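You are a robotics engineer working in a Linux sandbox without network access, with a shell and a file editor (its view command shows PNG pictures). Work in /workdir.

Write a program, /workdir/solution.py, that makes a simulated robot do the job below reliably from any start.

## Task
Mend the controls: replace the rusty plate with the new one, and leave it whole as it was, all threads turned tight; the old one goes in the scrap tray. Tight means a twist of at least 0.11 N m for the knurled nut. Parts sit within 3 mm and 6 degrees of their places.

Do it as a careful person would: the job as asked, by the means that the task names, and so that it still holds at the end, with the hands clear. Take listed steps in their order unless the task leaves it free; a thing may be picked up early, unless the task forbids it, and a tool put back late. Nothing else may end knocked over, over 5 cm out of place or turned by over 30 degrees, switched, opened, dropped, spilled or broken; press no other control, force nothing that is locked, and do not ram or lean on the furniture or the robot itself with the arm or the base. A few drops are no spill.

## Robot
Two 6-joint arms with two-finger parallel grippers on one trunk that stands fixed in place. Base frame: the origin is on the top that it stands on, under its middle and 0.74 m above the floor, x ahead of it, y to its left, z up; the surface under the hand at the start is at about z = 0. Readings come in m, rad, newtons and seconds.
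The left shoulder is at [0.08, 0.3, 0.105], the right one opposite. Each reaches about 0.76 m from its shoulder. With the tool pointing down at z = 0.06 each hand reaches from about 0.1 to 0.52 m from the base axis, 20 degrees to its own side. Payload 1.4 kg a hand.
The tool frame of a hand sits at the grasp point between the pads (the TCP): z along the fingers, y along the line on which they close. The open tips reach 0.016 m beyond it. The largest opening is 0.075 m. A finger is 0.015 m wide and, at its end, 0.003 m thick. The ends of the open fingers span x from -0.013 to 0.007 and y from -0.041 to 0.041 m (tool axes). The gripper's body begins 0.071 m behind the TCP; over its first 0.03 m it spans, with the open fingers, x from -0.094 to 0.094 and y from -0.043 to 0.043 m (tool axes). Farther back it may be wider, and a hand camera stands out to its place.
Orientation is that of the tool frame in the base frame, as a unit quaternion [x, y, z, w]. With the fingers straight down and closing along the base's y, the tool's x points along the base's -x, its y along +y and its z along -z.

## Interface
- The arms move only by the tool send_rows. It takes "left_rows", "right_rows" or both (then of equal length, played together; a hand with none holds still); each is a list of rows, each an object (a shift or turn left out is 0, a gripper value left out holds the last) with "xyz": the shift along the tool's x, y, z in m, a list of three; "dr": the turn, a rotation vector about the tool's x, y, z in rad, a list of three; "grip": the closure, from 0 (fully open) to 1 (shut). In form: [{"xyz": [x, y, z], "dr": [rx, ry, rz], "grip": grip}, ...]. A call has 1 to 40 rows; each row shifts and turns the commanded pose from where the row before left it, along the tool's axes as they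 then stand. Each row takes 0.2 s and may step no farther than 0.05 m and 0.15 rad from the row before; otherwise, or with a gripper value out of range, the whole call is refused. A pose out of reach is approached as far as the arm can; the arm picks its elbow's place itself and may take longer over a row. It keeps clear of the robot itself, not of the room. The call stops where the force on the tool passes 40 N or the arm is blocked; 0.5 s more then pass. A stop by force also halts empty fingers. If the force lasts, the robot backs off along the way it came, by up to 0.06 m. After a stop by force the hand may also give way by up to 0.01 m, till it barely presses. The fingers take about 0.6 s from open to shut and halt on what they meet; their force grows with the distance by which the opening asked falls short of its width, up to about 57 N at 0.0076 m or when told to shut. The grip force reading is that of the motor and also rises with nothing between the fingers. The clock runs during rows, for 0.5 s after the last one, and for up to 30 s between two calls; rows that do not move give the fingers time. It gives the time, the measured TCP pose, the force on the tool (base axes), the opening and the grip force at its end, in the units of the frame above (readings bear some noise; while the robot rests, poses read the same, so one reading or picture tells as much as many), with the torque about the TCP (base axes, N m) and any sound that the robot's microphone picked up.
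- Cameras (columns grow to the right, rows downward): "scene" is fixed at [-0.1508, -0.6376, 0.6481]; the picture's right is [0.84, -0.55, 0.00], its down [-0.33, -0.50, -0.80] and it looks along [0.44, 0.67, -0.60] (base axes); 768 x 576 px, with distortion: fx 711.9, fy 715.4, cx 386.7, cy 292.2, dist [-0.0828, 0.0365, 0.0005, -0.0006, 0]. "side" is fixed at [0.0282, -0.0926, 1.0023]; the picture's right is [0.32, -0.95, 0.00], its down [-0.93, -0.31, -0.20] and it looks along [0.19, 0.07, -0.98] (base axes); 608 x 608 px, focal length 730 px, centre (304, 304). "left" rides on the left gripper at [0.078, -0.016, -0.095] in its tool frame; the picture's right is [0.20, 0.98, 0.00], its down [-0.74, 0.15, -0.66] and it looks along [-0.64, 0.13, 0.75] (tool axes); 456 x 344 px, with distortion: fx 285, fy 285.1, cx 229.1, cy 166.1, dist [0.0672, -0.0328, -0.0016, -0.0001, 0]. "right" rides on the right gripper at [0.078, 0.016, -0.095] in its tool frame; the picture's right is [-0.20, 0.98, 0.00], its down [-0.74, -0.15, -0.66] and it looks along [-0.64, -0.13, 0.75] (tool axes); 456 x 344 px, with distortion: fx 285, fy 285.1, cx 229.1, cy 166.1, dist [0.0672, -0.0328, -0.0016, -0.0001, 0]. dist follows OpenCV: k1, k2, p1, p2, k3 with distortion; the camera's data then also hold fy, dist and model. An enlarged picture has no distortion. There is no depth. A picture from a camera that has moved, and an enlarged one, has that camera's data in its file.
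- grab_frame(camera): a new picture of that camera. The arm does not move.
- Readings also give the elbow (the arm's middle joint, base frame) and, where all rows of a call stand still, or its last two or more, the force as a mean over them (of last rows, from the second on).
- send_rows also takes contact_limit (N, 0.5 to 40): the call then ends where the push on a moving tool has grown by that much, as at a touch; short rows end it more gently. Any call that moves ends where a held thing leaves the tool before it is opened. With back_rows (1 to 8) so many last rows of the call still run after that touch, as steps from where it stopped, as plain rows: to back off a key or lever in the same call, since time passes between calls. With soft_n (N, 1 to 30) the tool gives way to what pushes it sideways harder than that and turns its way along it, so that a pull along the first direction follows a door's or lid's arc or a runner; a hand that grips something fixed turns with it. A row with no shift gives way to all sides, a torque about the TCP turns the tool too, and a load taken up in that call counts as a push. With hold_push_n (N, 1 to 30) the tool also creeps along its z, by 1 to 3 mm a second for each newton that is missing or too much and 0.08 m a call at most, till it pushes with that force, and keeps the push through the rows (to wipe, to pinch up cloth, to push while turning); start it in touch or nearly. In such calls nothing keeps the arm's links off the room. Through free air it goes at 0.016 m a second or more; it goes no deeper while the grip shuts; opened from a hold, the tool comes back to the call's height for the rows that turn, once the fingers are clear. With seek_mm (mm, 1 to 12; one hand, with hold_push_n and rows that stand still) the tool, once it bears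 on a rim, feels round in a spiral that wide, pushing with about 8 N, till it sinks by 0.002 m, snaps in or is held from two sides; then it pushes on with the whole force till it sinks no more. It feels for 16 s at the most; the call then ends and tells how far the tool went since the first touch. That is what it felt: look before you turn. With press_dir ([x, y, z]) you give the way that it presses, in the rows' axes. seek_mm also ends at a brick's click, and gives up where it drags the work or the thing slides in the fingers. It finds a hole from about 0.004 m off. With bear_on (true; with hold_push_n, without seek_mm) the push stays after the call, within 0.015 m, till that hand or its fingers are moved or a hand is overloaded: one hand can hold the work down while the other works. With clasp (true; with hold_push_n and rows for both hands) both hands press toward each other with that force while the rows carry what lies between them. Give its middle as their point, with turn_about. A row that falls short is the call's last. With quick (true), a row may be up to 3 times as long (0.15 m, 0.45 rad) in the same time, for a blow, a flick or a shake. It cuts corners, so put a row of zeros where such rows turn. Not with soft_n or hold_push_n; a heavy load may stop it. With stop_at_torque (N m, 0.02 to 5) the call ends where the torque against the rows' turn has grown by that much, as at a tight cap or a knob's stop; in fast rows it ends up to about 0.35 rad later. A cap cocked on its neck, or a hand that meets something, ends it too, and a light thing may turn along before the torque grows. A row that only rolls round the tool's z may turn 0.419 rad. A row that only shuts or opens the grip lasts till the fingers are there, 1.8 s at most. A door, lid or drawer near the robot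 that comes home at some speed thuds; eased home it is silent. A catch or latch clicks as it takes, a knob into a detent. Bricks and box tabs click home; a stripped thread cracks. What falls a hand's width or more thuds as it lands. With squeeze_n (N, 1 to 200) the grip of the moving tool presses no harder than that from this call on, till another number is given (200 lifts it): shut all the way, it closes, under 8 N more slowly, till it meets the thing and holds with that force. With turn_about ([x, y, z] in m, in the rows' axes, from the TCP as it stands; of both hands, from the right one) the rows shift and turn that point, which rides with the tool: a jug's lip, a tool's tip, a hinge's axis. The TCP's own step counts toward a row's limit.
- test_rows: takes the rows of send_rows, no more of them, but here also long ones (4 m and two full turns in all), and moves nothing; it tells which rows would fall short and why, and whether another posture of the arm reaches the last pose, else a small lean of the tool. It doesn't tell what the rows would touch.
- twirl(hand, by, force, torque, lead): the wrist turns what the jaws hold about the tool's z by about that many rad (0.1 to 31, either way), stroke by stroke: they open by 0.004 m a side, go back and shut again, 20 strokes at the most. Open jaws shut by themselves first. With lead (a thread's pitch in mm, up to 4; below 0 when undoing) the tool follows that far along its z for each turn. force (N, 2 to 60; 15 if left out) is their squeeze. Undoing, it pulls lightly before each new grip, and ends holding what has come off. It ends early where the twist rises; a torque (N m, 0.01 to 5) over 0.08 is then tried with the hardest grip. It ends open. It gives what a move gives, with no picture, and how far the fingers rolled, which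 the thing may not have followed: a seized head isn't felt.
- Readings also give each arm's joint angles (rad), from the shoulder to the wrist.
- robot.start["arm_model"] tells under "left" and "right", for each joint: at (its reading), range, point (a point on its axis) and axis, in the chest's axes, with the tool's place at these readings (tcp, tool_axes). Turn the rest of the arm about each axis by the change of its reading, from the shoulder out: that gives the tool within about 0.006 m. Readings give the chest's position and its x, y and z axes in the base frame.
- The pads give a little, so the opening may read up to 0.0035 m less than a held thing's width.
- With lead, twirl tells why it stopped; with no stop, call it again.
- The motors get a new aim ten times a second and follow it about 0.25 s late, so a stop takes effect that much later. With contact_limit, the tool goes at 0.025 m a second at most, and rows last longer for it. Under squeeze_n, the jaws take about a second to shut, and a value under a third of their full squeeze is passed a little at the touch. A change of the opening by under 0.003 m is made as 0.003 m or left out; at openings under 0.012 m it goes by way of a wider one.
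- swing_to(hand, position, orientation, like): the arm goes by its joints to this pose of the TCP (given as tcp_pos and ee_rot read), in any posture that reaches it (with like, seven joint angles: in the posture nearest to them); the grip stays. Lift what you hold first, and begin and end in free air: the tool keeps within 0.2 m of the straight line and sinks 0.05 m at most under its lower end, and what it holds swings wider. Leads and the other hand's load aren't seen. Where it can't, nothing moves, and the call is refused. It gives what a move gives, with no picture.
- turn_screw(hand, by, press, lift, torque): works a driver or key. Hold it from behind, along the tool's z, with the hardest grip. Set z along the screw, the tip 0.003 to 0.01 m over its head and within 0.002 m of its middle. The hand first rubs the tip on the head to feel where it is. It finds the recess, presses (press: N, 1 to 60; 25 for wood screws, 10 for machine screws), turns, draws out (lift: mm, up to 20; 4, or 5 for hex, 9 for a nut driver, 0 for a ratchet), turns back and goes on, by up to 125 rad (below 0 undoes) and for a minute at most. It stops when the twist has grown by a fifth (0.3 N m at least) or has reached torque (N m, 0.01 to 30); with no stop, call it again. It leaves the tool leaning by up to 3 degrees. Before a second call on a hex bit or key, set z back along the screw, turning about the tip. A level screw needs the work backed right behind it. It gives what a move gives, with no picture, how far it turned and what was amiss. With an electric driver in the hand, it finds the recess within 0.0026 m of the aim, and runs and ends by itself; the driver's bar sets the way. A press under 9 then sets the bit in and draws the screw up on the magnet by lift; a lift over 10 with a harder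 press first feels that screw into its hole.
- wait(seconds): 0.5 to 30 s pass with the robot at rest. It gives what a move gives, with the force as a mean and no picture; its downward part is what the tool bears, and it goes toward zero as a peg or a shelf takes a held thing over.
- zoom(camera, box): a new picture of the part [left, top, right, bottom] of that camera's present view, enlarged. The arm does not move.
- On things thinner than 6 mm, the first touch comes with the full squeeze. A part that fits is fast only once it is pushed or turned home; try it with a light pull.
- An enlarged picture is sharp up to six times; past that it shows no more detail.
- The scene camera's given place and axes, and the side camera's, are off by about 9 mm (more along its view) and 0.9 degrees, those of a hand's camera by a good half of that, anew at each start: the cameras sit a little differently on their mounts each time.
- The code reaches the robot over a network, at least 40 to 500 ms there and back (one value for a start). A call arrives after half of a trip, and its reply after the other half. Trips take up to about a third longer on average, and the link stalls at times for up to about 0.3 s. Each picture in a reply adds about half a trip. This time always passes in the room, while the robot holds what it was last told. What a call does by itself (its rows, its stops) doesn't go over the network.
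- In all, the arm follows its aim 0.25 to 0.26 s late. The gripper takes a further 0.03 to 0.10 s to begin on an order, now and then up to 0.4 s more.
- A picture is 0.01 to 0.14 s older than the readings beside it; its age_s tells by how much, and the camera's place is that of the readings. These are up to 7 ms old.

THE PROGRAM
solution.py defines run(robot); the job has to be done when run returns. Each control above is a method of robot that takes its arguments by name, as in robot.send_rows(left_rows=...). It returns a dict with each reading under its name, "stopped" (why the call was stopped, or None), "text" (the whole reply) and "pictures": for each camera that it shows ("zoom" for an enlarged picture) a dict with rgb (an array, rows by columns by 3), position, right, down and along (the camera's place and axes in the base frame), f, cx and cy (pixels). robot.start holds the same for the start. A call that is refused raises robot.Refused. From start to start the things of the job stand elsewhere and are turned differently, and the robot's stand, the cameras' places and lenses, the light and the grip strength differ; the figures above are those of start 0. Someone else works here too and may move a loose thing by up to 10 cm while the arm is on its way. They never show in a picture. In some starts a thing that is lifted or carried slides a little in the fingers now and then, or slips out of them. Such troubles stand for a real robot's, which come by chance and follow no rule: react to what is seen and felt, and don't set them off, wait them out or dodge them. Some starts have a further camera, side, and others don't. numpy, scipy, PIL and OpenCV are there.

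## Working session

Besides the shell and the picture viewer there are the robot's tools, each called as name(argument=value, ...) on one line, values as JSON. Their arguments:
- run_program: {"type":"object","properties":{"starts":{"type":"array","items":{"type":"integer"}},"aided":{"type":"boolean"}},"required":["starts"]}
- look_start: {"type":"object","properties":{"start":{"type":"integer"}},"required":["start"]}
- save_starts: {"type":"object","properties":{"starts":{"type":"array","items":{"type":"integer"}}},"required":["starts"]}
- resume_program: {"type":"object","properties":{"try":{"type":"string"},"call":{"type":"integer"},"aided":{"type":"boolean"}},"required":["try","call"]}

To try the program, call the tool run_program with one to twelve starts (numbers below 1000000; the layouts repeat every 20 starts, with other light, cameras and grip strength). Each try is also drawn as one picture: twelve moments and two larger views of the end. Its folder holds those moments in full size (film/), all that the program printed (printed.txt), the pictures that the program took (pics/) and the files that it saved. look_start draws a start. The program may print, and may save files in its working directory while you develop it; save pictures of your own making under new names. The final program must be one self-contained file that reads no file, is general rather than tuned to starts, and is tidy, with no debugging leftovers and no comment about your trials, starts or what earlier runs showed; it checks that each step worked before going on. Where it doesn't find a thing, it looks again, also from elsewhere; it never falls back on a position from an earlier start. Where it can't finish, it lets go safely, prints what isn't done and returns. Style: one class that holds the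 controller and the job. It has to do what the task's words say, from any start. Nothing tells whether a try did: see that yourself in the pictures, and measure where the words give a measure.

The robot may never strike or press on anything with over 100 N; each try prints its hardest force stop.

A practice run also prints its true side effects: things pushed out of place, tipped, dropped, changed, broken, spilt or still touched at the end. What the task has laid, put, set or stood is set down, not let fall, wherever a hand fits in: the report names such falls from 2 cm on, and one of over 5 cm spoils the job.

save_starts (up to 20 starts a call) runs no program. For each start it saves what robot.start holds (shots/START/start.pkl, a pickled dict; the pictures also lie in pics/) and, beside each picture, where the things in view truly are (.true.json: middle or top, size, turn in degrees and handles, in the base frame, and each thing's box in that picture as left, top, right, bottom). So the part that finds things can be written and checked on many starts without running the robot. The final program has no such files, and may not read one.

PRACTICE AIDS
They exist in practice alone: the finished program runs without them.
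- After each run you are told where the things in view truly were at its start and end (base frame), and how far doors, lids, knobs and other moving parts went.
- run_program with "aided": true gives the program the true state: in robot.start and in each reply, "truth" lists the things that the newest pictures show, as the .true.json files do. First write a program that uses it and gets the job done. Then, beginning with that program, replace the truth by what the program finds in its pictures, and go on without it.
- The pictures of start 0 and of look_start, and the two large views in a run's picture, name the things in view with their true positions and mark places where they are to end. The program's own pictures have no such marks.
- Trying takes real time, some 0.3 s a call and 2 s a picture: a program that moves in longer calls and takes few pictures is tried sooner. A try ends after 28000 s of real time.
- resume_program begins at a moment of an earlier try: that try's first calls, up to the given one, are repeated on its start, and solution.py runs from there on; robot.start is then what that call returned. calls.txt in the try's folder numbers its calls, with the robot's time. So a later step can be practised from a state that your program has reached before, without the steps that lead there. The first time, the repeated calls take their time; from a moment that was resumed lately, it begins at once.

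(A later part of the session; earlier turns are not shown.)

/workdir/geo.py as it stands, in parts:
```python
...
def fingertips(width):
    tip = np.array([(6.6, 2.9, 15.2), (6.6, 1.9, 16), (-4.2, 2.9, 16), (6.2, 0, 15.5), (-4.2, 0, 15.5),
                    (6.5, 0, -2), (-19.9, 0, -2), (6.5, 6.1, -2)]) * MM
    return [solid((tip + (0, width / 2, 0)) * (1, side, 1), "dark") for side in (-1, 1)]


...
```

```bash
cd /workdir && cat core.py
```

```text
class Unfinished(Exception):
    """A step could not be done."""


class Mender:
    """Controls both arms and does the job."""

    def __init__(self, robot):
        self.robot = robot
        self.state = dict(robot.start)
        self.model = robot.start["arm_model"]
        self.lens = {hand: make_view(robot.start["pictures"][hand]) for hand in SIDE}
        self.mount = {hand: inverse(self.reading(hand)) @ self.lens[hand].camera for hand in SIDE}
        self.white = dict.fromkeys(SIDE)
        # What the readings get wrong: six joint angles, then a shift and a turn of the arm's foot.
        spread = np.r_[np.radians([1, 1.5, 1.5, 4, 3, 3]), 0.02, 0.02, 0.006, np.radians([0.6, 0.6, 0.6])]
        self.errors = {hand: np.zeros(12) for hand in SIDE}
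        self.doubt = {hand: np.diag(spread ** 2) for hand in SIDE}
        self.slack = {hand: np.eye(4) for hand in SIDE}
        self.sightings = dict.fromkeys(SIDE, 0)
        self.held = dict.fromkeys(SIDE)
        self.jig = None
        self.plate_on = True
        self.knob_on = [True] * 3
        self.nut_on = [True] * 3

    # ------------------------------------------------------------ where the hands are

    def reading(self, hand):
        return pose(self.state[hand + "_tcp_pos"], Rotation.from_quat(self.state[hand + "_ee_rot"]).as_matrix())

    def angles(self, hand):
        return np.array(self.state[hand + "_joint angles"])[JOINTS]

    def width(self, hand):
        return self.state[hand + "_width"]

    def force(self, hand):
        return np.array(self.state[hand + "_contact_force"])

    def chain(self, hand, angles):
        """The TCP pose at these joint angles, and how it moves with each joint."""
        model = self.model[hand]
        frame, pivots, axes = pose(self.state["chest position"]), [], []
        for joint, angle in zip(JOINTS, angles):
            point, axis = np.array(model["point"][joint]), np.array(model["axis"][joint])
            axis = axis / np.linalg.norm(axis)
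            pivots.append(apply(frame, point))
            axes.append(frame[:3, :3] @ axis)
            frame = frame @ pose(point, axis * (angle - model["at"][joint])) @ pose(-point)
        frame = frame @ pose(model["tcp"], Rotation.from_matrix(np.transpose(model["tool_axes"])).as_matrix())
        return frame, np.c_[np.cross(axes, frame[:3, 3] - pivots), axes].T

    def modelled(self, hand, angles):
        errors = self.errors[hand]
        frame, jacobian = self.chain(hand, angles + errors[:6])
        return pose(errors[6:9], errors[9:]) @ frame, jacobian

    def tool(self, hand):
        """The best estimate of where the tool truly is."""
        angles = self.angles(hand)
        rounding = inverse(self.chain(hand, angles)[0]) @ self.reading(hand)
        return self.slack[hand] @ self.modelled(hand, angles)[0] @ rounding

    def learn(self, hand, seen):
        """Update the arm's errors from a tool pose measured in a picture (a Kalman step)."""
        self.slack[hand] = np.eye(4)
        noise = np.diag(np.r_[[0.7 * MM] * 3, np.radians([0.25] * 3)] ** 2)
        doubt = self.doubt[hand] + np.diag(np.r_[[1e-4] * 6, [5e-5] * 3, [0] * 3] ** 2)
        before = self.errors[hand].copy()
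        for _ in range(3):
            frame = self.tool(hand)
            foot = np.eye(6)
            foot[:3, 3:] = np.cross(np.eye(3), frame[:3, 3]).T
            jacobian = np.c_[self.modelled(hand, self.angles(hand))[1], foot]
            gain = doubt @ jacobian.T @ np.linalg.inv(jacobian @ doubt @ jacobian.T + noise)
            self.errors[hand] = before + gain @ (gap(frame, seen) + jacobian @ (self.errors[hand] - before))
        self.doubt[hand] = (np.eye(12) - gain @ jacobian) @ doubt
        self.slack[hand] = seen @ inverse(self.tool(hand))
        self.sightings[hand] += 1

    def solve(self, hand, target):
        """Joint angles for a true tool pose, and what remains; at a joint's end the tool leans."""
        low, high = np.array(self.model[hand]["range"])[JOINTS].T + [[0.012], [-0.012]]
        weights = np.r_[1, 1, 1, 0.02, 0.02, 0.02]
        angles = self.angles(hand)
        for _ in range(40):
            frame, jacobian = self.modelled(hand, angles)
            miss = gap(self.slack[hand] @ frame, target)
            free = np.ones(6, bool)
            for _ in range(2):
                step = np.zeros(6)
                step[free] = np.linalg.lstsq(weights[:, None] * jacobian[:, free], weights * miss, rcond=None)[0]
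                free &= ~(((angles >= high) & (step > 0)) | ((angles <= low) & (step < 0)))
            if np.abs(step).max() < 1e-5:
                break
            angles = np.clip(angles + step * min(1, 0.3 / np.abs(step).max()), low, high)
        return angles, miss

    def reaches(self, hand, target, lean=0.01):
        miss = self.solve(hand, target)[1]
        return np.linalg.norm(miss[:3]) < MM and np.linalg.norm(miss[3:]) < lean

    # ------------------------------------------------------------ moving

    def call(self, control, **arguments):
        reply = getattr(self.robot, control)(**arguments)
        self.state.update({key: value for key, value in reply.items() if key != "pictures"})
        return reply

    def send(self, hand, rows, **options):
        return self.call("send_rows", **{hand + "_rows": rows}, **options)

    def move(self, hand, *targets, step=0.025, **options):
        """Go in straight lines through true tool poses."""
        start, rows = self.reading(hand), []
        anchor = inverse(self.chain(hand, self.angles(hand))[0]) @ start
        for target in targets:
            end = self.chain(hand, self.solve(hand, target)[0])[0] @ anchor
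            shift, turn = np.split(twist(inverse(start) @ end), 2)
            count = int(max(1, np.ceil(np.linalg.norm(shift) / step), np.ceil(np.linalg.norm(turn) / 0.13)))
            for index in range(count):
                axes = pose(rotation=turn * index / count)[:3, :3]
                rows.append({"xyz": (axes.T @ shift / count).tolist(), "dr": (turn / count).tolist()})
            start = end
        for first in range(0, len(rows), 40):
            reply = self.send(hand, rows[first:first + 40], **options)
            if reply["stopped"]:
                break
        return reply

    def miss(self, hand, target):
        """Distance across, distance in height and angle between the tool and a target."""
        rest = gap(self.tool(hand), target)
        return np.array([np.linalg.norm(rest[:2]), abs(rest[2]), np.linalg.norm(rest[3:])])

    def settle(self, hand, target, within=(0.5 * MM, 0.5 * MM, 0.01), tries=8):
        """Nudge the soft arm till its readings put the tool on the target."""
        for _ in range(tries):
            if (self.miss(hand, target) < within).all():
                return True
            self.move(hand, target)
        return bool((self.miss(hand, target) < within).all())

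    def travel(self, hand, target, height=0.105):
        """Go to a pose by way of a height that clears the work."""
        here = self.tool(hand)
        stops = [raised(frame, height - frame[2, 3]) for frame in (here, target) if frame[2, 3] < height - 3 * MM]
        reply = self.move(hand, *stops, target)
        if reply["stopped"]:
            raise Unfinished(f"the {hand} arm was stopped on its way ({reply['stopped']})")

    def rest(self, hand):
        self.travel(hand, pointing_down((0.24, 0.37 * SIDE[hand], 0.14), 0))

    def open_to(self, hand, width):
        self.send(hand, [{"grip": 1 - width / OPEN}])

    def shut(self, hand, force):
        self.send(hand, [{"grip": 1.0}], squeeze_n=force)
        return self.width(hand)

    # ------------------------------------------------------------ looking

    def look(self, hand, point=None, span=None):
        """A picture from a hand; with a point (in the tool's frame), enlarged to span m around it."""
        to_camera = inverse(self.mount[hand])
        if point is None:
            picture = self.robot.grab_frame(camera=hand)["pictures"][hand]
        else:
            lens, seen = self.lens[hand], apply(to_camera, point)
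            half = np.clip(span / 2 * lens.focal / seen[2], 38, lens.size[0] / 2) * lens.size / lens.size[0]
            middle = np.clip(project(lens, seen), half, lens.size - half)
            box = [int(round(value)) for value in np.r_[middle - half, middle + half]]
            picture = self.robot.zoom(camera=hand, box=box)["pictures"]["zoom"]
        view = make_view(picture, self.white[hand])
        if point is None and self.white[hand] is None:
            self.white[hand] = view.white
        view.camera = self.tool(hand) @ self.mount[hand]
        for shape in gripper(self.width(hand)):
            paint(view, view.hidden, shape, to_camera, 1.2 * MM)
        return view

    def calibrate_camera(self, hand):
        """Find how the camera sits on its mount from where the open fingertips show."""
        for attempt in range(4):
            self.open_to(hand, OPEN)
            self.travel(hand, pointing_down((0.28 - 0.03 * attempt, (0.32 + 0.03 * attempt) * SIDE[hand], 0.14), 0))
            self.look(hand)
            view, width = self.look(hand, (0, 0, 8 * MM), 0.125), self.width(hand)
            view.hidden[:] = 0

            def outlines(frame, step, clip):
                groups = visible_outlines(view, fingertips(width), frame, step, clip)
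                ends = [apply(inverse(frame), points)[:, 2] > MM for _, points, _ in groups]
                return [(name, points[end], normals[end]) for (name, points, normals), end in zip(groups, ends)
                        if end.any()]

            nominal = inverse(self.mount[hand])
            shifts = grid(12 * MM, 0.8 * MM, np.arange(-18, 19, 3) * MM) @ nominal[:3, :3]
            found = fit(view, sweep(view, nominal, outlines, shifts, blur=1.5), outlines,
                        [0.02] * 3 + [0.003] * 3, (6, 4, 3, 2, 2), nominal, 2)
            self.note("tips", view, found, outlines)
            if found.share > 0.85 and found.count > 120:
                self.mount[hand] = inverse(found.frame)
                return
        raise Unfinished(f"the {hand} camera does not show the fingertips")

    def jig_solids(self):
        """The jig with what is on it now, the highest things first."""
        solids = []
        for index, y in enumerate(POSTS):
            if self.knob_on[index]:
                solids.append(placed(KNOB, pose((0, y, KNOB_SEAT)), False))
            solids.append(placed(NUT, pose((0, y, NUT_SEAT)), False))
            solids.append(placed(POST, pose((0, y, 0))))
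            solids.append(placed(POT, pose((0, y, 0))))
        if self.plate_on:
            solids.append(placed(PLATE, pose((0, 0, PLATE_SEAT)), False))
        return solids + [JIG_WIRING, JIG_BLOCK, JIG_BASE]

    def hide_held(self, hand, view):
        if self.held[hand]:
            part = self.held[hand]
            paint(view, view.hidden, part.shape, inverse(self.mount[hand]) @ part.grip, 2 * MM)

    def fit_jig(self, view, expected, span):
        """The jig's pose in a view, sought within span m of where it is expected; None if not there."""
        outlines = outlines_of(view, self.jig_solids())
        if span > 5 * MM:
            start = sweep(view, expected, outlines, grid(span, 3 * MM), np.radians([-8, -4, 0, 4, 8]))
            found = fit(view, start, outlines, [0.02] * 3 + [0.1] * 3, (12, 10, 8, 6, 4, 3, 2, 2))
        else:
            found = fit(view, expected, outlines, [3 * MM] * 3 + [0.008] * 3, (7, 5, 3, 2, 2))
        self.note("jig", view, found, outlines)
        return found.frame if found.share > 0.75 and found.count > 50 else None

    def sight(self, hand):
        """Measure the tool's pose against the jig."""
        view = self.look(hand)
        self.hide_held(hand, view)
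        expected = inverse(view.camera) @ self.jig
        for span in (0.045,) if self.sightings[hand] == 0 else (0, 0.015):
            found = self.fit_jig(view, expected, span)
            if found is not None:
                self.learn(hand, self.jig @ inverse(found) @ inverse(self.mount[hand]))
                return True
        return False

    def align(self, hand, target, within=(0.6 * MM, 0.8 * MM, 0.012), tries=5):
        """Bring the tool to a pose near the jig, and check it in a picture."""
        for _ in range(tries):
            self.settle(hand, target, within)
            if self.sight(hand) and (self.miss(hand, target) < within).all():
                return True
        return False

    def note(self, *details):
        pass

    def over_jig(self, hand, place, yaw=0.0):
        """A pose from which a hand's camera has the jig in plain view."""
        return pointing_down(apply(upright((place[0], place[1], 0.135), yaw), (-0.02, 0, 0)), yaw)

    def jig_patches(self, view):
        near_tray = cv2.dilate(coloured(view, "tray").astype(np.uint8), np.ones((9, 9))) > 0
        found = patches(view, coloured(view, "jig") & ~near_tray, 35 * MM)
        return [patch for patch in found if patch.area > 6e-4 and 0.1 < patch.middle[0] < 0.42]

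    def find_jig(self):
        """Survey the table, then look closely at what may be the jig."""
        for hand, x, y, yaw in (("left", 0.26, 0.24, 1.5), ("right", 0.26, 0.24, 1.5), ("left", 0.2, 0.16, 1.2),
                                ("right", 0.2, 0.16, 1.2), ("left", 0.31, 0.2, 1.8), ("right", 0.31, 0.2, 1.8)):
            self.travel(hand, pointing_down((x, y * SIDE[hand], 0.15), -yaw * SIDE[hand]))
            for patch in self.jig_patches(self.look(hand))[:2]:
                if patch.middle[1] * SIDE[hand] > -0.04 and self.examine_jig(hand, patch.middle):
                    return hand
            self.rest(hand)
        raise Unfinished("the jig was not found")

    def examine_jig(self, hand, place):
        for _ in range(3):
            self.travel(hand, self.over_jig(hand, place))
            view = self.look(hand)
            found = self.jig_patches(view)
            if not found:
                return False
            place = found[0].middle
            expected = inverse(view.camera) @ upright((*place, 0), found[0].yaw)
            frame = self.fit_jig(view, expected, 0.03) if found[0].length > 0.14 else None
            if frame is not None:
                world = view.camera @ frame
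                self.jig = upright((world[0, 3], world[1, 3], 0), heading(world))
                self.learn(hand, self.jig @ inverse(frame) @ inverse(self.mount[hand]))
                return True
        return False

    def calibrate_arm(self, hand):
        """See the jig from several postures, which tells the errors of the arm's readings."""
        side = SIDE[hand]
        for y, yaw, height in ((0.03, 0, 0.135), (0.05, -0.7, 0.12), (0.06, -1.4, 0.11), (0.02, -0.8, 0.105)):
            target = self.over_jig(hand, apply(self.jig, (0, y * side, 0)), heading(self.jig) + yaw * side)
            self.travel(hand, raised(target, height - target[2, 3]))
            self.sight(hand)
        if self.sightings[hand] < 3:
            raise Unfinished(f"the {hand} camera does not show the jig")
```

```bash
cd /workdir && cat dev.py solution.py shapefit.py t8.py mont.py
```

```text
"""development harness: logging, overlays, checkpoints"""
import pickle, os, sys, traceback, numpy as np, cv2
np.set_printoptions(linewidth=220,suppress=True,precision=2)
def load(*files):
    ns={'__name__':'mend'}
    exec(compile(''.join(open('/workdir/'+f).read() for f in files),'mend','exec'),ns)
    return ns
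class Proxy:
    def __init__(s,robot,n=0): s._r=robot;s.start=robot.start;s.Refused=robot.Refused;s.n=n;s.truth=robot.start.get('truth');s.pic=None
    def __getattr__(s,name):
        f=getattr(s._r,name)
        def g(**k):
            s.n+=1;r=f(**k)
            if 'truth' in r: s.truth=r['truth']
            if r.get('pictures'): s.pic=list(r['pictures'].values())[0]
            if r.get('stopped'): print('   [%d] STOPPED %s: %s'%(s.n,name,r['stopped']))
            extra=[l for l in r['text'].split('\n') if not l.startswith(('left_','right_','chest','time_s','left joints','right joints','taken')) and 'it has an f' not in l]
            if extra: print('   [%d] %s says:'%(s.n,name),' | '.join(extra))
            return r
        return g
def make(ns,verbose=True):
    M=ns['Mender'];project=ns['project']
    class Dev(M):
        k=0
        def note(s,tag,view=None,found=None,outlines=None):
            if view is None: print('[%d]'%s.robot.n,tag);return
            im=view.rgb.copy();im[view.hidden>0]=im[view.hidden>0]*0.8+np.array([0,0,40])
            if found is not None:
                for ch,P,n in outlines(found.frame,5,True):
                    for u in project(view,P): im[int(round(u[1])),int(round(u[0]))]=(0,255,0)
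                if verbose and (tag!='jig' or found.share<0.8): print('   [%d] fit %s share %.2f n %d sigma'%(s.robot.n,tag,found.share,found.count),found.sigma[:3]*1e3,np.degrees(found.sigma[3:]))
            os.makedirs('ov',exist_ok=True);cv2.imwrite('ov/%04d_%s.jpg'%(s.robot.n,tag.split()[0]),im[...,::-1],[1,90])
        def look(s,hand,*a,**k):
            v=M.look(s,hand,*a,**k);os.makedirs('lk',exist_ok=True)
            p=dict(s.robot.pic);p['rgb']=cv2.imencode('.png',p['rgb'])[1]
            pickle.dump(dict(pic=p,hand=hand,st=s.snap(),truth=s.robot.truth),open('lk/%04d.pkl'%s.robot.n,'wb'));return v
        def snap(s): return {k:v for k,v in s.__dict__.items() if k not in('robot','lens')}
        def checkpoint(s,name):
            d=s.snap();d['lens']={h:type(v)(focal=v.focal,centre=v.centre,size=v.size) for h,v in s.lens.items()}
            pickle.dump((s.robot.n,d),open('ck_%s.pkl'%name,'wb'));print('CHECKPOINT',name,'call',s.robot.n,'t',s.state['time_s'])
        def show(s,hand,tag=''):
            T=ns['inverse'](s.jig)@s.tool(hand);z=T[:3,2]
            print('[%d]'%s.robot.n,tag,'t',s.state['time_s'],'tcp',T[:3,3]*1e3,'lean',np.degrees(z[:2]),'yaw %.1f'%np.degrees(ns['heading'](T)),'F',s.force(hand),'Tq',s.state[hand+'_wrist_torque'],'w %.1f'%(s.width(hand)*1e3),s.state[hand+'_grip_force'])
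        def truth(s,*names):
            print('   truth',[(t['name'],t['centre'],t.get('yaw'),t.get('tilt')) for t in s.robot.truth or[] if 'centre' in t and any(n in t['name'] for n in names)])
    def new(robot,ck=None):
        if ck is None: return Dev(Proxy(robot))
        n,d=pickle.load(open('/workdir/runs/'+ck,'rb'));m=Dev.__new__(Dev);m.__dict__.update(d);m.robot=Proxy(robot,n)
        print('resumed',m.state['time_s'],robot.start.get('time_s'));return m
    return new
import sys; sys.path.insert(0,'/workdir')
import dev
ns=dev.load('geo.py','core.py');globals().update({k:v for k,v in ns.items() if not k.startswith('__')})
def run(robot):
    m=dev.make(ns)(robot)
    for h in SIDE: m.calibrate_camera(h)
    m.rest('right')
    h=m.find_jig();print(h,m.jig[:3,3]*1e3,heading(m.jig))
    m.calibrate_arm(h);print(np.degrees(m.errors[h][:6]),m.errors[h][6:]*1e3)
    m.checkpoint('cal')
    yaw=-0.8*SIDE[h]
    for i,y in enumerate(POSTS):
        g=m.jig@pointing_down((0,y,KNOB_SEAT+3*MM+TIP),yaw)
        m.open_to(h,0.036)
        m.travel(h,raised(g,0.024));m.show(h,'hover')
        print(m.align(h,raised(g,0.024),(1*MM,2*MM,0.015)));m.show(h,'aligned')
        m.move(h,g,step=0.01);m.show(h,'down');print(m.align(h,g));m.show(h,'aligned')
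        m.look(h,(0,0,10*MM),0.05)
        m.shut(h,40);m.show(h,'shut');m.sight(h);m.show(h,'shut')
        m.look(h,(0,0,10*MM),0.05)
        if i==0:
            for k in range(10):
                m.send(h,[{'xyz':[0,0,-0.003]}]);m.show(h,'pull')
        else:
            m.move(h,raised(g,0.03),step=0.005);m.show(h,'pulled')
        m.knob_on[i]=False
        m.look(h,(0,0,10*MM),0.05);m.truth('knob')
        m.sight(h);m.show(h,'up')
        p=m.jig@pointing_down((0.08,y,3*MM+TIP),yaw)
        m.travel(h,raised(p,0.01));m.settle(h,raised(p,0.006));m.show(h,'over spot');m.sight(h);m.show(h,'over spot')
        m.look(h,(0,0,10*MM),0.05)
        for k in range(5):
            m.send(h,[{'xyz':[0,0,0.002]}]);m.show(h,'lower')
        m.open_to(h,0.036);m.show(h,'open');m.look(h,(0,0,10*MM),0.05)
        m.move(h,raised(p,0.03),step=0.01);m.look(h);m.truth('knob')
    m.checkpoint('knobs')
    g=m.jig@pointing_down((0,POSTS[0],NUT_SEAT+1*MM+TIP),yaw)
    m.open_to(h,0.028);m.travel(h,raised(g,0.024));m.align(h,raised(g,0.024));m.look(h,(0,0,35*MM),0.05)
    m.move(h,raised(g,0.003),step=0.01);m.align(h,g);m.show(h,'at nut');m.look(h,(0,0,10*MM),0.05)
    m.checkpoint('nut0')
import numpy as np, pickle, cv2, dev, glob
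from scipy.spatial import cKDTree
ns=dev.load('geo.py','core.py');globals().update({k:v for k,v in ns.items() if not k.startswith('__')})
def shapefit(items,make,G,fixed=(),iters=6,reach=3,damp=1.0):
    """items: dicts with view, frame, spread, prior; make(G,item)->outlines; G in mm"""
    G=dict(G);keys=[k for k in G if k not in fixed]
    for it in range(iters):
        H=np.zeros((len(keys),)*2);b=np.zeros(len(keys));sh=[];rms=[]
        for d in items:
            v=d['view'];f=fit(v,d['frame'],make(G,d),d['spread'],(reach+2,reach,2),d.get('prior'),d.get('step',4));d['frame']=f.frame;d['found']=f;sh.append(f.share)
            if f.share<d.get('min',0.6): continue
            gr=make(G,d)(f.frame,d.get('step',4),True)
            E=[find_edges(v,c,project(v,P),n,reach) for c,P,n in gr];off=np.concatenate([e[0] for e in E]);w=np.concatenate([e[1] for e in E])/(1+(off/(reach/3))**2)
            P=np.concatenate([g[1] for g in gr]);n=np.concatenate([g[2] for g in gr]);u=project(v,P);rms.append(np.median(np.abs(off)))
            pull=np.c_[n,-(n*P[:,:2]).sum(1)/P[:,2]]*v.focal/P[:,2:]@f.frame[:3,:3];J=np.c_[pull,np.cross(apply(inverse(f.frame),P),pull)]
            cols=[]
            for k in keys:
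                g2=dict(G);g2[k]+=0.1;g=make(g2,d)(f.frame,0.7,True);U=project(v,np.concatenate([x[1] for x in g]));N=np.concatenate([x[2] for x in g])
                dist,i=cKDTree(U).query(u);c=((U[i]-u)*N[i]).sum(1)/0.1;w=w*(dist<2);cols.append(c)
            Jg=np.stack(cols,1);S=np.diag(1/np.square(d['spread']));e=twist(inverse(d['prior'])@f.frame) if d.get('prior') is not None else np.zeros(6)
            A=J.T@(w[:,None]*J)+S;B=J.T@(w[:,None]*Jg);H+=Jg.T@(w[:,None]*Jg)-B.T@np.linalg.solve(A,B);b+=Jg.T@(w*off)-B.T@np.linalg.solve(A,J.T@(w*off)-S@e)
        x=np.clip(np.linalg.solve(H+damp*np.eye(len(keys)),b),-1,1)
        for k,dx in zip(keys,x): G[k]+=dx
        if it in(0,iters-2,iters-1): print('share %.2f min %.2f med|r| %.2f'%(np.median(sh),min(sh),np.mean(rms)),{k:round(float(x),2) for k,x in G.items()})
    return G
def tool(r,h): return pose(r[h+'_tcp_pos'],Rotation.from_quat(r[h+'_ee_rot']).as_matrix())
def overlay(v,frame,outl,k=1.3,gamma=1):
    im=cv2.resize((255*(v.rgb/255.)**gamma).astype(np.uint8),None,fx=k,fy=k,interpolation=cv2.INTER_CUBIC)
    if outl:
      for c,P,n in outl(frame,5,True):
        for u in project(v,P): cv2.circle(im,tuple(((u+.5)*k-.5).round().astype(int)),1,(0,255,0),-1)
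    return im
def tile(ims,out='v/a.png',cols=3):
    h=max(i.shape[0] for i in ims);w=max(i.shape[1] for i in ims);rows=-(-len(ims)//cols)
    W=np.zeros((h*rows,w*cols,3),np.uint8)
    for k,i in enumerate(ims): W[k//cols*h:k//cols*h+i.shape[0],k%cols*w:k%cols*w+i.shape[1]]=i
    cv2.imwrite(out,W[...,::-1])
def looked(path):
    """rebuild the Mender and its view from a logged look"""
    d=pickle.load(open(path,'rb'));m=Mender.__new__(Mender);m.__dict__.update(d['st']);h=d['hand'];p=dict(d['pic']);p['rgb']=cv2.imdecode(p['rgb'],1)
    v=make_view(p,m.white[h]);v.camera=m.tool(h)@m.mount[h]
    for s in gripper(m.width(h)): paint(v,v.hidden,s,inverse(m.mount[h]),1.2*MM)
    m.dtruth=d['truth'];return m,h,v
from shapefit import *
import vis0
def mk(G,d):
    tip=np.array([(G['xa0'],G['t0'],G['zo']),(G['xa0'],G['tm'],16),(G['xb0'],G['t0'],16),(G['xp'],G['y0'],G['zp']),(G['xb0'],G['y0'],G['zp']),(G['xa1'],G['y1'],-2),(G['xb1'],G['y1'],-2),(G['xa1'],G['t1'],-2)])*MM
    S=[solid((tip+(0,d['w']/2,0))*(1,s,1),'dark') for s in(-1,1)];view=d['view']
    def outlines(frame,step,clip):
        groups=visible_outlines(view,S,frame,step,clip);ends=[apply(inverse(frame),p)[:,2]>MM for _,p,_ in groups]
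        return [(a,p[e],n[e]) for (a,p,n),e in zip(groups,ends) if e.any()]
    return outlines
G=dict(xa0=6.6,t0=2.9,zo=15.2,tm=1.9,xb0=-4.2,xp=6.2,y0=0,zp=15.5,xa1=6.5,y1=0,xb1=-19.9,t1=6.1)
items=[]
for s in (0,5,7,15):
    start,log=pickle.load(open(f'runs/004_start{s}/log.pkl','rb'))
    for h in SIDE:
        L=[(r,p) for tag,r,p in log if tag==h+' fingers' and r[h+'_width']>0.01]
        T0=inverse(make_view(L[0][1]).camera)@tool(L[0][0],h);T,q=vis0.fit_tips(T0,[(vis0.View(p),r[h+'_width']) for r,p in L])
        for r,p in L: items.append(dict(view=make_view(p),frame=T,prior=T,w=r[h+'_width'],spread=[.02]*3+[.004]*3,step=2,key=(s,h)))
G=shapefit(items,mk,G,fixed=('xa0',),iters=6,damp=5)
for d in items: print(d['key'],d['w'],'%.2f'%d['found'].share,inverse(d['frame'])[:3,3]*1e3,twist(inverse(d['prior'])@d['frame'])[:3]*1e3,np.degrees(twist(inverse(d['prior'])@d['frame'])[3:]))
for f in sorted(glob.glob('runs/005_start5/lk/*.pkl'))[1::2]:
    m,h,v=looked(f);v.hidden[:]=0;d=dict(view=v,w=m.width(h));o=mk(G,d);nom=inverse(m.mount[h]);shifts = grid(12 * MM, 0.8 * MM, np.arange(-18, 19, 3) * MM) @ nom[:3, :3]
    for sp in(.003,.006):
        f=fit(v,sweep(v,nom,o,shifts,blur=1.5),o,[.02]*3+[sp]*3,(6,4,3,2,2),nom,2);print(h,sp,f.share,twist(inverse(nom)@f.frame)[:3]*1e3,np.degrees(twist(inverse(nom)@f.frame)[3:]))
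import sys
from PIL import Image, ImageDraw
def mont(files,out,cols=3,w=640):
    ims=[Image.open(f).convert('RGB') for f in files]
    ims=[i.resize((w,int(i.height*w/i.width)),Image.LANCZOS) for i in ims]
    h=max(i.height for i in ims); rows=(len(ims)+cols-1)//cols
    W=Image.new('RGB',(w*cols,h*rows))
    for k,i in enumerate(ims):
        ImageDraw.Draw(i).text((4,4),files[k].split('/')[-1],fill=(0,255,0))
        W.paste(i,((k%cols)*w,(k//cols)*h))
    W.save(out)
if __name__=='__main__':
    mont(sys.argv[4:],sys.argv[1],int(sys.argv[2]),int(sys.argv[3]))
```

```bash
cd /workdir && python3 - <<'E'
s=open('geo.py').read()
s=s.replace("""[(6.6, 2.9, 15.2), (6.6, 1.9, 16), (-4.2, 2.9, 16), (6.2, 0, 15.5), (-4.2, 0, 15.5),
                    (6.5, 0, -2), (-19.9, 0, -2), (6.5, 6.1, -2)]""","""[(6.6, 2.95, 14.9), (6.6, 2, 16), (-4.1, 2.95, 16), (6.2, -0.1, 15.4), (-4.1, -0.1, 15.4),
                    (6.5, -0.1, -2), (-20.1, -0.1, -2), (6.5, 6.05, -2)]""")
open('geo.py','w').write(s)
s=open('core.py').read()
s=s.replace("[0.02] * 3 + [0.003] * 3, (6, 4, 3, 2, 2), nominal, 2)","[0.02] * 3 + [0.006] * 3, (6, 4, 3, 2, 2), nominal, 2)")
open('core.py','w').write(s)
E
```

```text
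(no output)
```

run_program(starts=[5], aided=true)

```text
start 5: the program ran to its end; ended at 191 s after 187 calls; force stops 0; side effects: none; picture: runs/006_start5/film.png
truly, at the start (base frame, m): new plate middle [0.337, 0.251, 0.02], turned -108.0 degrees; knurled nut middle [0.282, 0.078, 0.047], turned -90.0 degrees; dome knob middle [0.282, 0.078, 0.062], turned -90.0 degrees; knurled nut middle [0.282, 0.03, 0.047], turned -90.0 degrees; dome knob middle [0.282, 0.03, 0.062], turned -90.0 degrees; knurled nut middle [0.282, -0.018, 0.047], turned -90.0 degrees; dome knob middle [0.282, -0.018, 0.062], turned -90.0 degrees; rusty plate middle [0.282, 0.03, 0.043], turned -90.0 degrees; scrap tray top [0.255, -0.243, 0.004], turned -75.0 degrees; control parts board middle [0.291, 0.265, 0.01], turned -108.0 degrees; scrap tray middle [0.255, -0.243, 0.014], turned -75.0 degrees; yellow patch lead middle [0.403, -0.516, 0.003]; blue patch lead middle [0.321, -0.516, 0.003]; red patch lead middle [0.239, -0.517, 0.003]; control jig middle [0.282, 0.03, 0.032], turned -90.0 degrees; control leaflet middle [0.565, 0.017, 0.133], turned -95.0 degrees
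truly, at the end (base frame, m): new plate middle [0.337, 0.251, 0.02], turned -108.0 degrees; knurled nut middle [0.282, 0.078, 0.047], turned -90.0 degrees; dome knob middle [0.361, 0.082, 0.009], turned -90.0 degrees; knurled nut middle [0.282, 0.03, 0.047], turned -90.0 degrees; dome knob middle [0.362, 0.033, 0.009], turned -90.0 degrees; knurled nut middle [0.282, -0.018, 0.047], turned -90.0 degrees; dome knob middle [0.362, -0.016, 0.009], turned -90.0 degrees; rusty plate middle [0.282, 0.03, 0.043], turned -90.0 degrees; scrap tray top [0.255, -0.243, 0.004], turned -75.0 degrees; control jig middle [0.282, 0.03, 0.032], turned -90.0 degrees; scrap tray middle [0.255, -0.243, 0.014], turned -75.0 degrees; control parts board middle [0.291, 0.265, 0.01], turned -108.0 degrees; red patch lead middle [0.239, -0.517, 0.003]; blue patch lead middle [0.321, -0.516, 0.003]; yellow patch lead middle [0.403, -0.516, 0.003]; blue plug middle [0.301, -0.6, 0.006], turned 125.0 degrees
.7 0.1
True
[128] aligned t 131.7 tcp [ -0.19 -47.8   95.12] lean [ 0.01 -0.1 ] yaw -46.0 F [-4.7  8.5 -3.6] Tq [-0.05, -0.02, -0.06] w 35.7 0.0
[129] down t 133.6 tcp [ -0.92 -49.5   72.2 ] lean [ 0.13 -0.42] yaw -46.1 F [ 4.6 -4.8  1.8] Tq [0.06, 0.0, -0.03] w 35.7 0.0
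True
[137] aligned t 140.1 tcp [ -0.3  -48.21  71.  ] lean [ 0.18 -0.02] yaw -45.7 F [ 0.4 -2.8  1.3] Tq [0.01, -0.02, 0.03] w 35.7 0.1
[139] shut t 143.2 tcp [ -0.41 -47.99  70.89] lean [0.33 0.04] yaw -45.9 F [ 0.9 -1.8  0.7] Tq [-0.02, 0.05, 0.05] w 18.0 33.7
[140] shut t 143.2 tcp [ -0.03 -47.84  71.01] lean [0.34 0.07] yaw -45.8 F [ 0.9 -1.8  0.7] Tq [-0.02, 0.05, 0.05] w 18.0 33.7
   [142] send_rows says: heard: pop
[142] pulled t 146.4 tcp [  1.33 -48.2   94.16] lean [-0.17  0.3 ] yaw -45.8 F [-0.3  0.4 -1.3] Tq [-0.01, -0.02, 0.01] w 18.0 33.5
   truth [('dome knob', [0.361, 0.082, 0.009], -90.0, 0), ('dome knob', [0.362, 0.033, 0.009], -90.0, 0), ('dome knob', [0.283, -0.019, 0.084], -90.0, 1)]
[144] up t 146.4 tcp [  1.32 -48.43  94.81] lean [-0.19  0.28] yaw -45.9 F [-0.3  0.4 -1.3] Tq [-0.01, -0.02, 0.01] w 18.0 33.5
[153] over spot t 158.2 tcp [ 79.86 -48.16  26.49] lean [-0.15 -0.12] yaw -45.6 F [-2.6  2.7 -1.5] Tq [0.03, -0.05, 0.04] w 18.0 33.6
[154] over spot t 158.2 tcp [ 80.5  -47.33  24.89] lean [-0.2 -0.1] yaw -45.5 F [-2.6  2.7 -1.5] Tq [0.03, -0.05, 0.04] w 18.0 33.6
[156] lower t 160.2 tcp [ 80.95 -47.25  24.94] lean [-0.09 -0.14] yaw -45.5 F [-0.1 -0.7 -0.1] Tq [0.02, -0.02, 0.0] w 18.0 33.5
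[157] lower t 161.2 tcp [ 80.71 -47.57  22.63] lean [-0.09 -0.14] yaw -45.5 F [ 1.5 -2.   0.8] Tq [0.05, -0.02, 0.03] w 18.0 33.2
[158] lower t 162.2 tcp [ 80.65 -47.64  20.77] lean [-0.09 -0.15] yaw -45.5 F [ 1.2 -0.6  0.6] Tq [0.04, 0.0, -0.01] w 18.0 33.3
[159] lower t 163.3 tcp [ 80.13 -47.43  19.12] lean [-0.2  -0.11] yaw -45.5 F [ 0.7 -1.6  0.2] Tq [0.04, 0.02, -0.03] w 18.0 33.4
[160] lower t 164.3 tcp [ 79.73 -47.62  17.71] lean [-0.2 -0.1] yaw -45.5 F [ 2.6 -2.9  2. ] Tq [0.06, -0.01, 0.01] w 18.0 33.9
[161] open t 165.5 tcp [ 79.39 -47.32  17.  ] lean [-0.3  -0.05] yaw -45.6 F [ 2.8 -1.6  0.4] Tq [0.04, 0.0, 0.0] w 36.0 0.1
   truth [('dome knob', [0.361, 0.082, 0.009], -90.0, 0), ('dome knob', [0.362, 0.033, 0.009], -90.0, 0), ('dome knob', [0.362, -0.016, 0.009], -90.0, 0)]
CHECKPOINT knobs call 164 t 167.6
[186] at nut t 189.8 tcp [-0.04 47.75 60.62] lean [-0.02  0.08] yaw -46.0 F [-2.2  2.2 -0.9] Tq [0.02, -0.03, -0.02] w 28.8 0.0
CHECKPOINT nut0 call 187 t 189.8
```

```bash
cd /workdir && cut -c1-200 runs/006_start5/printed.txt | head -75; ls runs/006_start5/pics | tr '\n' ' '
```

```text
   [4] fit tips share 1.00 n 154 sigma [0.09 0.09 0.14] [0.22 0.3  0.19]
   [8] fit tips share 1.00 n 152 sigma [0.09 0.11 0.13] [0.25 0.31 0.2 ]
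left [275.98  46.27   0.  ] 0.0584842064356384
[-1.03 -0.85  0.25 -3.52  1.67 -1.73] [-27.24   2.03  -4.1   -5.04  -1.37   8.86]
CHECKPOINT cal call 21 t 25.1
[23] hover t 28.0 tcp [-1.43 47.28 93.94] lean [-0.29  0.03] yaw -45.8 F [-0.7 -0.6  0.1] Tq [0.03, 0.02, 0.03] w 36.0 0.1
True
[27] aligned t 30.7 tcp [ 0.39 48.57 95.1 ] lean [-0.21  0.17] yaw -45.9 F [ 1.4 -1.5  1. ] Tq [0.01, 0.03, 0.03] w 36.0 0.0
[28] down t 32.6 tcp [ 0.16 48.3  72.94] lean [ 0.33 -0.32] yaw -45.8 F [ 3.7 -3.5  2.1] Tq [0.04, 0.02, 0.02] w 36.0 0.0
True
[30] aligned t 33.8 tcp [ 0.42 48.21 71.55] lean [ 0.36 -0.26] yaw -45.8 F [-3.6  3.7 -0.4] Tq [-0.06, 0.01, -0.01] w 36.0 0.0
[32] shut t 36.5 tcp [ 0.29 47.81 71.06] lean [ 0.31 -0.37] yaw -45.8 F [-1.2  0.1 -0.2] Tq [0.03, 0.0, 0.0] w 17.7 37.5
[33] shut t 36.5 tcp [ 0.51 47.95 71.07] lean [ 0.38 -0.39] yaw -45.7 F [-1.2  0.1 -0.2] Tq [0.03, 0.0, 0.0] w 17.7 37.5
[35] pull t 38.4 tcp [ 0.29 48.28 71.18] lean [ 0.11 -0.15] yaw -45.6 F [-3.6  3.5 -3.4] Tq [-0.13, -0.11, 0.07] w 17.7 37.8
   [36] send_rows says: heard: pop
[36] pull t 39.5 tcp [-0.21 47.59 74.64] lean [ 0.05 -0.01] yaw -45.7 F [-3.7  3.9 -1.8] Tq [-0.05, -0.02, -0.06] w 17.7 37.2
[37] pull t 40.5 tcp [ 0.25 47.59 77.26] lean [ 0.05 -0.01] yaw -45.8 F [-1.6  2.  -0.9] Tq [-0.06, -0.02, 0.0] w 17.7 37.1
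[38] pull t 41.5 tcp [ 0.59 48.14 80.52] lean [ 0.05 -0.  ] yaw -45.6 F [-0.3 -0.1 -1.3] Tq [-0.03, -0.03, -0.02] w 17.7 37.0
[39] pull t 42.5 tcp [ 0.57 48.16 83.  ] lean [-0.16  0.09] yaw -45.6 F [-0.5  1.7 -1.5] Tq [-0.04, -0.02, -0.02] w 17.7 36.8
[40] pull t 43.5 tcp [ 1.28 47.75 86.14] lean [ 0.   -0.11] yaw -45.6 F [ 1.  -1.5  0.2] Tq [-0.04, -0.03, -0.01] w 17.7 37.1
[41] pull t 44.5 tcp [ 1.13 48.21 88.49] lean [-0.11  0.2 ] yaw -45.6 F [-0.6 -0.4 -0.2] Tq [-0.01, -0.02, -0.01] w 17.7 36.7
[42] pull t 45.5 tcp [ 1.83 48.24 92.1 ] lean [-0.05  0.05] yaw -45.6 F [-0.2 -0.1 -1.2] Tq [-0.03, -0.03, 0.0] w 17.7 37.2
[43] pull t 46.5 tcp [ 2.22 48.45 95.81] lean [-0.05  0.05] yaw -45.6 F [ 1.  -2.7 -0.2] Tq [-0.06, -0.06, 0.08] w 17.7 37.3
[44] pull t 47.6 tcp [ 1.89 47.74 97.42] lean [-0.05  0.05] yaw -45.6 F [-0.8  0.8 -1.1] Tq [-0.02, -0.02, 0.0] w 17.7 37.2
   truth [('dome knob', [0.283, 0.077, 0.088], -90.0, 1), ('dome knob', [0.282, 0.03, 0.062], -90.0, 0), ('dome knob', [0.282, -0.018, 0.062], -90.0, 0)]
[46] up t 47.6 tcp [ 1.77 47.11 97.99] lean [-0.21  0.11] yaw -45.8 F [-0.8  0.8 -1.1] Tq [-0.02, -0.02, 0.0] w 17.7 37.2
[55] over spot t 59.7 tcp [79.49 49.24 24.2 ] lean [-0.3   0.01] yaw -45.7 F [-5.2  2.7 -1.3] Tq [-0.01, -0.07, 0.03] w 17.7 37.1
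[56] over spot t 59.7 tcp [80.21 49.17 19.41] lean [-0.69 -0.08] yaw -45.7 F [-5.2  2.7 -1.3] Tq [-0.01, -0.07, 0.03] w 17.7 37.1
[58] lower t 61.7 tcp [80.39 48.53 18.42] lean [-0.54 -0.02] yaw -45.9 F [-0.8 -0.4  0.8] Tq [0.03, -0.01, -0.01] w 17.7 37.7
[59] lower t 62.8 tcp [80.94 48.48 17.04] lean [-0.54 -0.02] yaw -45.9 F [-0.4  0.   1.4] Tq [0.04, 0.02, 0.01] w 17.7 37.0
[60] lower t 63.8 tcp [80.15 48.39 14.85] lean [-0.75  0.07] yaw -45.9 F [-4.   3.   0.4] Tq [0.0, -0.11, -0.04] w 17.7 36.9
[61] lower t 64.9 tcp [80.57 48.89 14.96] lean [-0.64  0.02] yaw -45.7 F [ 0.5 -1.1  2.8] Tq [0.03, -0.09, -0.01] w 17.7 36.9
[62] lower t 65.9 tcp [80.29 48.57 15.03] lean [-0.48 -0.18] yaw -45.9 F [ 4.5 -3.5  3.2] Tq [0.02, 0.0, -0.01] w 17.7 37.4
[63] open t 67.2 tcp [80.4  48.41 12.46] lean [-0.48 -0.17] yaw -45.8 F [ 0.6 -1.   1.3] Tq [0.02, 0.04, -0.01] w 35.7 0.1
   truth [('dome knob', [0.361, 0.082, 0.009], -90.0, 0), ('dome knob', [0.282, 0.03, 0.062], -90.0, 0), ('dome knob', [0.282, -0.018, 0.062], -90.0, 0)]
[68] hover t 73.3 tcp [-0.16 -1.54 97.26] lean [ 0.15 -0.22] yaw -46.0 F [ 2.4 -2.1  2.8] Tq [0.01, 0.06, 0.01] w 35.7 0.0
True
[71] aligned t 75.4 tcp [-0.81 -0.   96.05] lean [0.02 0.33] yaw -45.8 F [-5.2  4.2 -2.8] Tq [-0.05, -0.02, 0.01] w 35.7 0.0
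[72] down t 77.3 tcp [ 2.38 -0.31 72.93] lean [ 0.53 -0.24] yaw -45.5 F [-0.1 -0.2  1.8] Tq [0.05, 0.06, 0.03] w 35.7 0.0
True
[93] aligned t 96.4 tcp [ 0.51 -0.14 71.49] lean [0.09 0.13] yaw -45.7 F [ 0.9 -1.4  0.5] Tq [0.03, -0.01, -0.01] w 35.7 0.1
[95] shut t 99.1 tcp [ 0.13  0.16 70.85] lean [0.09 0.13] yaw -45.9 F [ 0.8 -0.6  0.7] Tq [0.01, 0.09, -0.01] w 17.7 37.4
[96] shut t 99.1 tcp [ 0.27  0.35 70.86] lean [0.11 0.15] yaw -45.7 F [ 0.8 -0.6  0.7] Tq [0.01, 0.09, -0.01] w 17.7 37.4
   [98] send_rows says: heard: pop
[98] pulled t 102.0 tcp [-0.62  1.77 95.55] lean [-0.52  0.42] yaw -45.7 F [ 0.3  0.3 -1.3] Tq [0.02, -0.09, 0.02] w 17.7 37.6
   truth [('dome knob', [0.361, 0.082, 0.009], -90.0, 0), ('dome knob', [0.281, 0.03, 0.086], -90.0, 0), ('dome knob', [0.282, -0.018, 0.062], -90.0, 0)]
[100] up t 102.0 tcp [-0.17  0.05 95.12] lean [-0.64  0.42] yaw -45.8 F [ 0.3  0.3 -1.3] Tq [0.02, -0.09, 0.02] w 17.7 37.6
[109] over spot t 113.8 tcp [79.31  0.26 25.56] lean [-0.08  0.1 ] yaw -45.9 F [-6.1  5.1 -2.5] Tq [-0.06, -0.07, -0.02] w 17.7 37.2
[110] over spot t 113.8 tcp [79.37  0.42 25.52] lean [-0.1   0.11] yaw -45.8 F [-6.1  5.1 -2.5] Tq [-0.06, -0.07, -0.02] w 17.7 37.2
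[112] lower t 115.7 tcp [80.51  0.54 25.38] lean [ 0.07 -0.07] yaw -45.6 F [ 4.  -2.7 -0.2] Tq [0.02, 0.05, 0.04] w 17.7 37.3
[113] lower t 116.7 tcp [79.98  0.52 24.56] lean [0.01 0.07] yaw -45.6 F [ 1.8 -1.8 -0.2] Tq [0.01, 0.02, 0.03] w 17.7 37.6
[114] lower t 117.7 tcp [80.09 -0.33 24.22] lean [ 0.18 -0.12] yaw -45.8 F [ 6.9 -5.6  1.7] Tq [0.03, 0.04, -0.03] w 17.7 37.4
[115] lower t 118.7 tcp [80.04  0.76 21.27] lean [0.02 0.08] yaw -45.6 F [-3.7  1.5 -1.1] Tq [0.0, -0.01, 0.03] w 17.7 37.2
[116] lower t 119.7 tcp [80.17  0.72 19.29] lean [ 0.18 -0.12] yaw -45.6 F [ 1.4 -0.2  1.4] Tq [0.04, 0.04, 0.01] w 17.7 37.2
[117] open t 121.0 tcp [79.76  1.03 17.79] lean [ 0.18 -0.12] yaw -45.6 F [ 2.6 -1.9 -1.2] Tq [0.03, 0.02, 0.01] w 35.7 0.2
   truth [('dome knob', [0.361, 0.082, 0.009], -90.0, 0), ('dome knob', [0.362, 0.033, 0.009], -90.0, 0), ('dome knob', [0.282, -0.018, 0.062], -90.0, 0)]
[122] hover t 127.0 tcp [  3.27 -49.65  99.44] lean [ 0.8  -0.58] yaw -46.1 F [-2.1  2.   0.1] Tq [-0.02, -0.01, 0.03] w 35.7 0.1
True
[128] aligned t 131.7 tcp [ -0.19 -47.8   95.12] lean [ 0.01 -0.1 ] yaw -46.0 F [-4.7  8.5 -3.6] Tq [-0.05, -0.02, -0.06] w 35.7 0.0
[129] down t 133.6 tcp [ -0.92 -49.5   72.2 ] lean [ 0.13 -0.42] yaw -46.1 F [ 4.6 -4.8  1.8] Tq [0.06, 0.0, -0.03] w 35.7 0.0
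True
[137] aligned t 140.1 tcp [ -0.3  -48.21  71.  ] lean [ 0.18 -0.02] yaw -45.7 F [ 0.4 -2.8  1.3] Tq [0.01, -0.02, 0.03] w 35.7 0.1
[139] shut t 143.2 tcp [ -0.41 -47.99  70.89] lean [0.33 0.04] yaw -45.9 F [ 0.9 -1.8  0.7] Tq [-0.02, 0.05, 0.05] w 18.0 33.7
[140] shut t 143.2 tcp [ -0.03 -47.84  71.01] lean [0.34 0.07] yaw -45.8 F [ 0.9 -1.8  0.7] Tq [-0.02, 0.05, 0.05] w 18.0 33.7
   [142] send_rows says: heard: pop
[142] pulled t 146.4 tcp [  1.33 -48.2   94.16] lean [-0.17  0.3 ] yaw -45.8 F [-0.3  0.4 -1.3] Tq [-0.01, -0.02, 0.01] w 18.0 33.5
   truth [('dome knob', [0.361, 0.082, 0.009], -90.0, 0), ('dome knob', [0.362, 0.033, 0.009], -90.0, 0), ('dome knob', [0.283, -0.019, 0.084], -90.0, 1)]
[144] up t 146.4 tcp [  1.32 -48.43  94.81] lean [-0.19  0.28] yaw -45.9 F [-0.3  0.4 -1.3] Tq [-0.01, -0.02, 0.01] w 18.0 33.5
[153] over spot t 158.2 tcp [ 79.86 -48.16  26.49] lean [-0.15 -0.12] yaw -45.6 F [-2.6  2.7 -1.5] Tq [0.03, -0.05, 0.04] w 18.0 33.6
[154] over spot t 158.2 tcp [ 80.5  -47.33  24.89] lean [-0.2 -0.1] yaw -45.5 F [-2.6  2.7 -1.5] Tq [0.03, -0.05, 0.04] w 18.0 33.6
[156] lower t 160.2 tcp [ 80.95 -47.25  24.94] lean [-0.09 -0.14] yaw -45.5 F [-0.1 -0.7 -0.1] Tq [0.02, -0.02, 0.0] w 18.0 33.5
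[157] lower t 161.2 tcp [ 80.71 -47.57  22.63] lean [-0.09 -0.14] yaw -45.5 F [ 1.5 -2.   0.8] Tq [0.05, -0.02, 0.03] w 18.0 33.2
[158] lower t 162.2 tcp [ 80.65 -47.64  20.77] lean [-0.09 -0.15] yaw -45.5 F [ 1.2 -0.6  0.6] Tq [0.04, 0.0, -0.01] w 18.0 33.3
[159] lower t 163.3 tcp [ 80.13 -47.43  19.12] lean [-0.2  -0.11] yaw -45.5 F [ 0.7 -1.6  0.2] Tq [0.04, 0.02, -0.03] w 18.0 33.4
[160] lower t 164.3 tcp [ 79.73 -47.62  17.71] lean [-0.2 -0.1] yaw -45.5 F [ 2.6 -2.9  2. ] Tq [0.06, -0.01, 0.01] w 18.0 33.9
000_left.json 000_left.png 000_right.json 000_right.png 000_scene.json 000_scene.png 000_side.json 000_side.png 003_left.json 003_left.png 004_zoom.json 004_zoom.png 008_right.json 008_right.png 009_zoom.json 009_zoom.png 013_left.json 013_left.png 015_left.json 015_left.png 018_left.json 018_left.png 020_left.json 020_left.png 023_left.json 023_left.png 025_left.json 025_left.png 030_left.json 030_left.png 032_left.json 032_left.png 036_left.json 036_left.png 037_zoom.json 037_zoom.png 039_left.json 039_left.png 040_zoom.json 040_zoom.png 053_zoom.json 053_zoom.png 054_left.json 054_left.png 066_left.json 066_left.png 067_zoom.json 067_zoom.png 076_zoom.json 076_zoom.png 078_left.json 078_left.png 084_left.json 084_left.png 096_left.json 096_left.png 099_left.json 099_left.png 104_left.json 104_left.png 110_left.json 110_left.png 111_zoom.json 111_zoom.png 113_left.json 113_left.png 114_zoom.json 114_zoom.png 117_zoom.json 117_zoom.png 118_left.json 118_left.png 130_left.json 130_left.png 131_zoom.json 131_zoom.png 139_zoom.json 139_zoom.png 141_left.json 141_left.png 148_left.json 148_left.png 150_left.json 150_left.png 156_left.json 156_left.png 160_left.json 160_left.png 161_zoom.json 161_zoom.png 164_left.json 164_left.png 165_zoom.json 165_zoom.png 167_zoom.json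 167_zoom.png 168_left.json 168_left.png 179_left.json 179_left.png 180_zoom.json 180_zoom.png 188_zoom.json 188_zoom.png 191_left.json 191_left.png 202_left.json 202_left.png 207_left.json 207_left.png 208_zoom.json 208_zoom.png 215_left.json 215_left.png 216_zoom.json 216_zoom.png 
```

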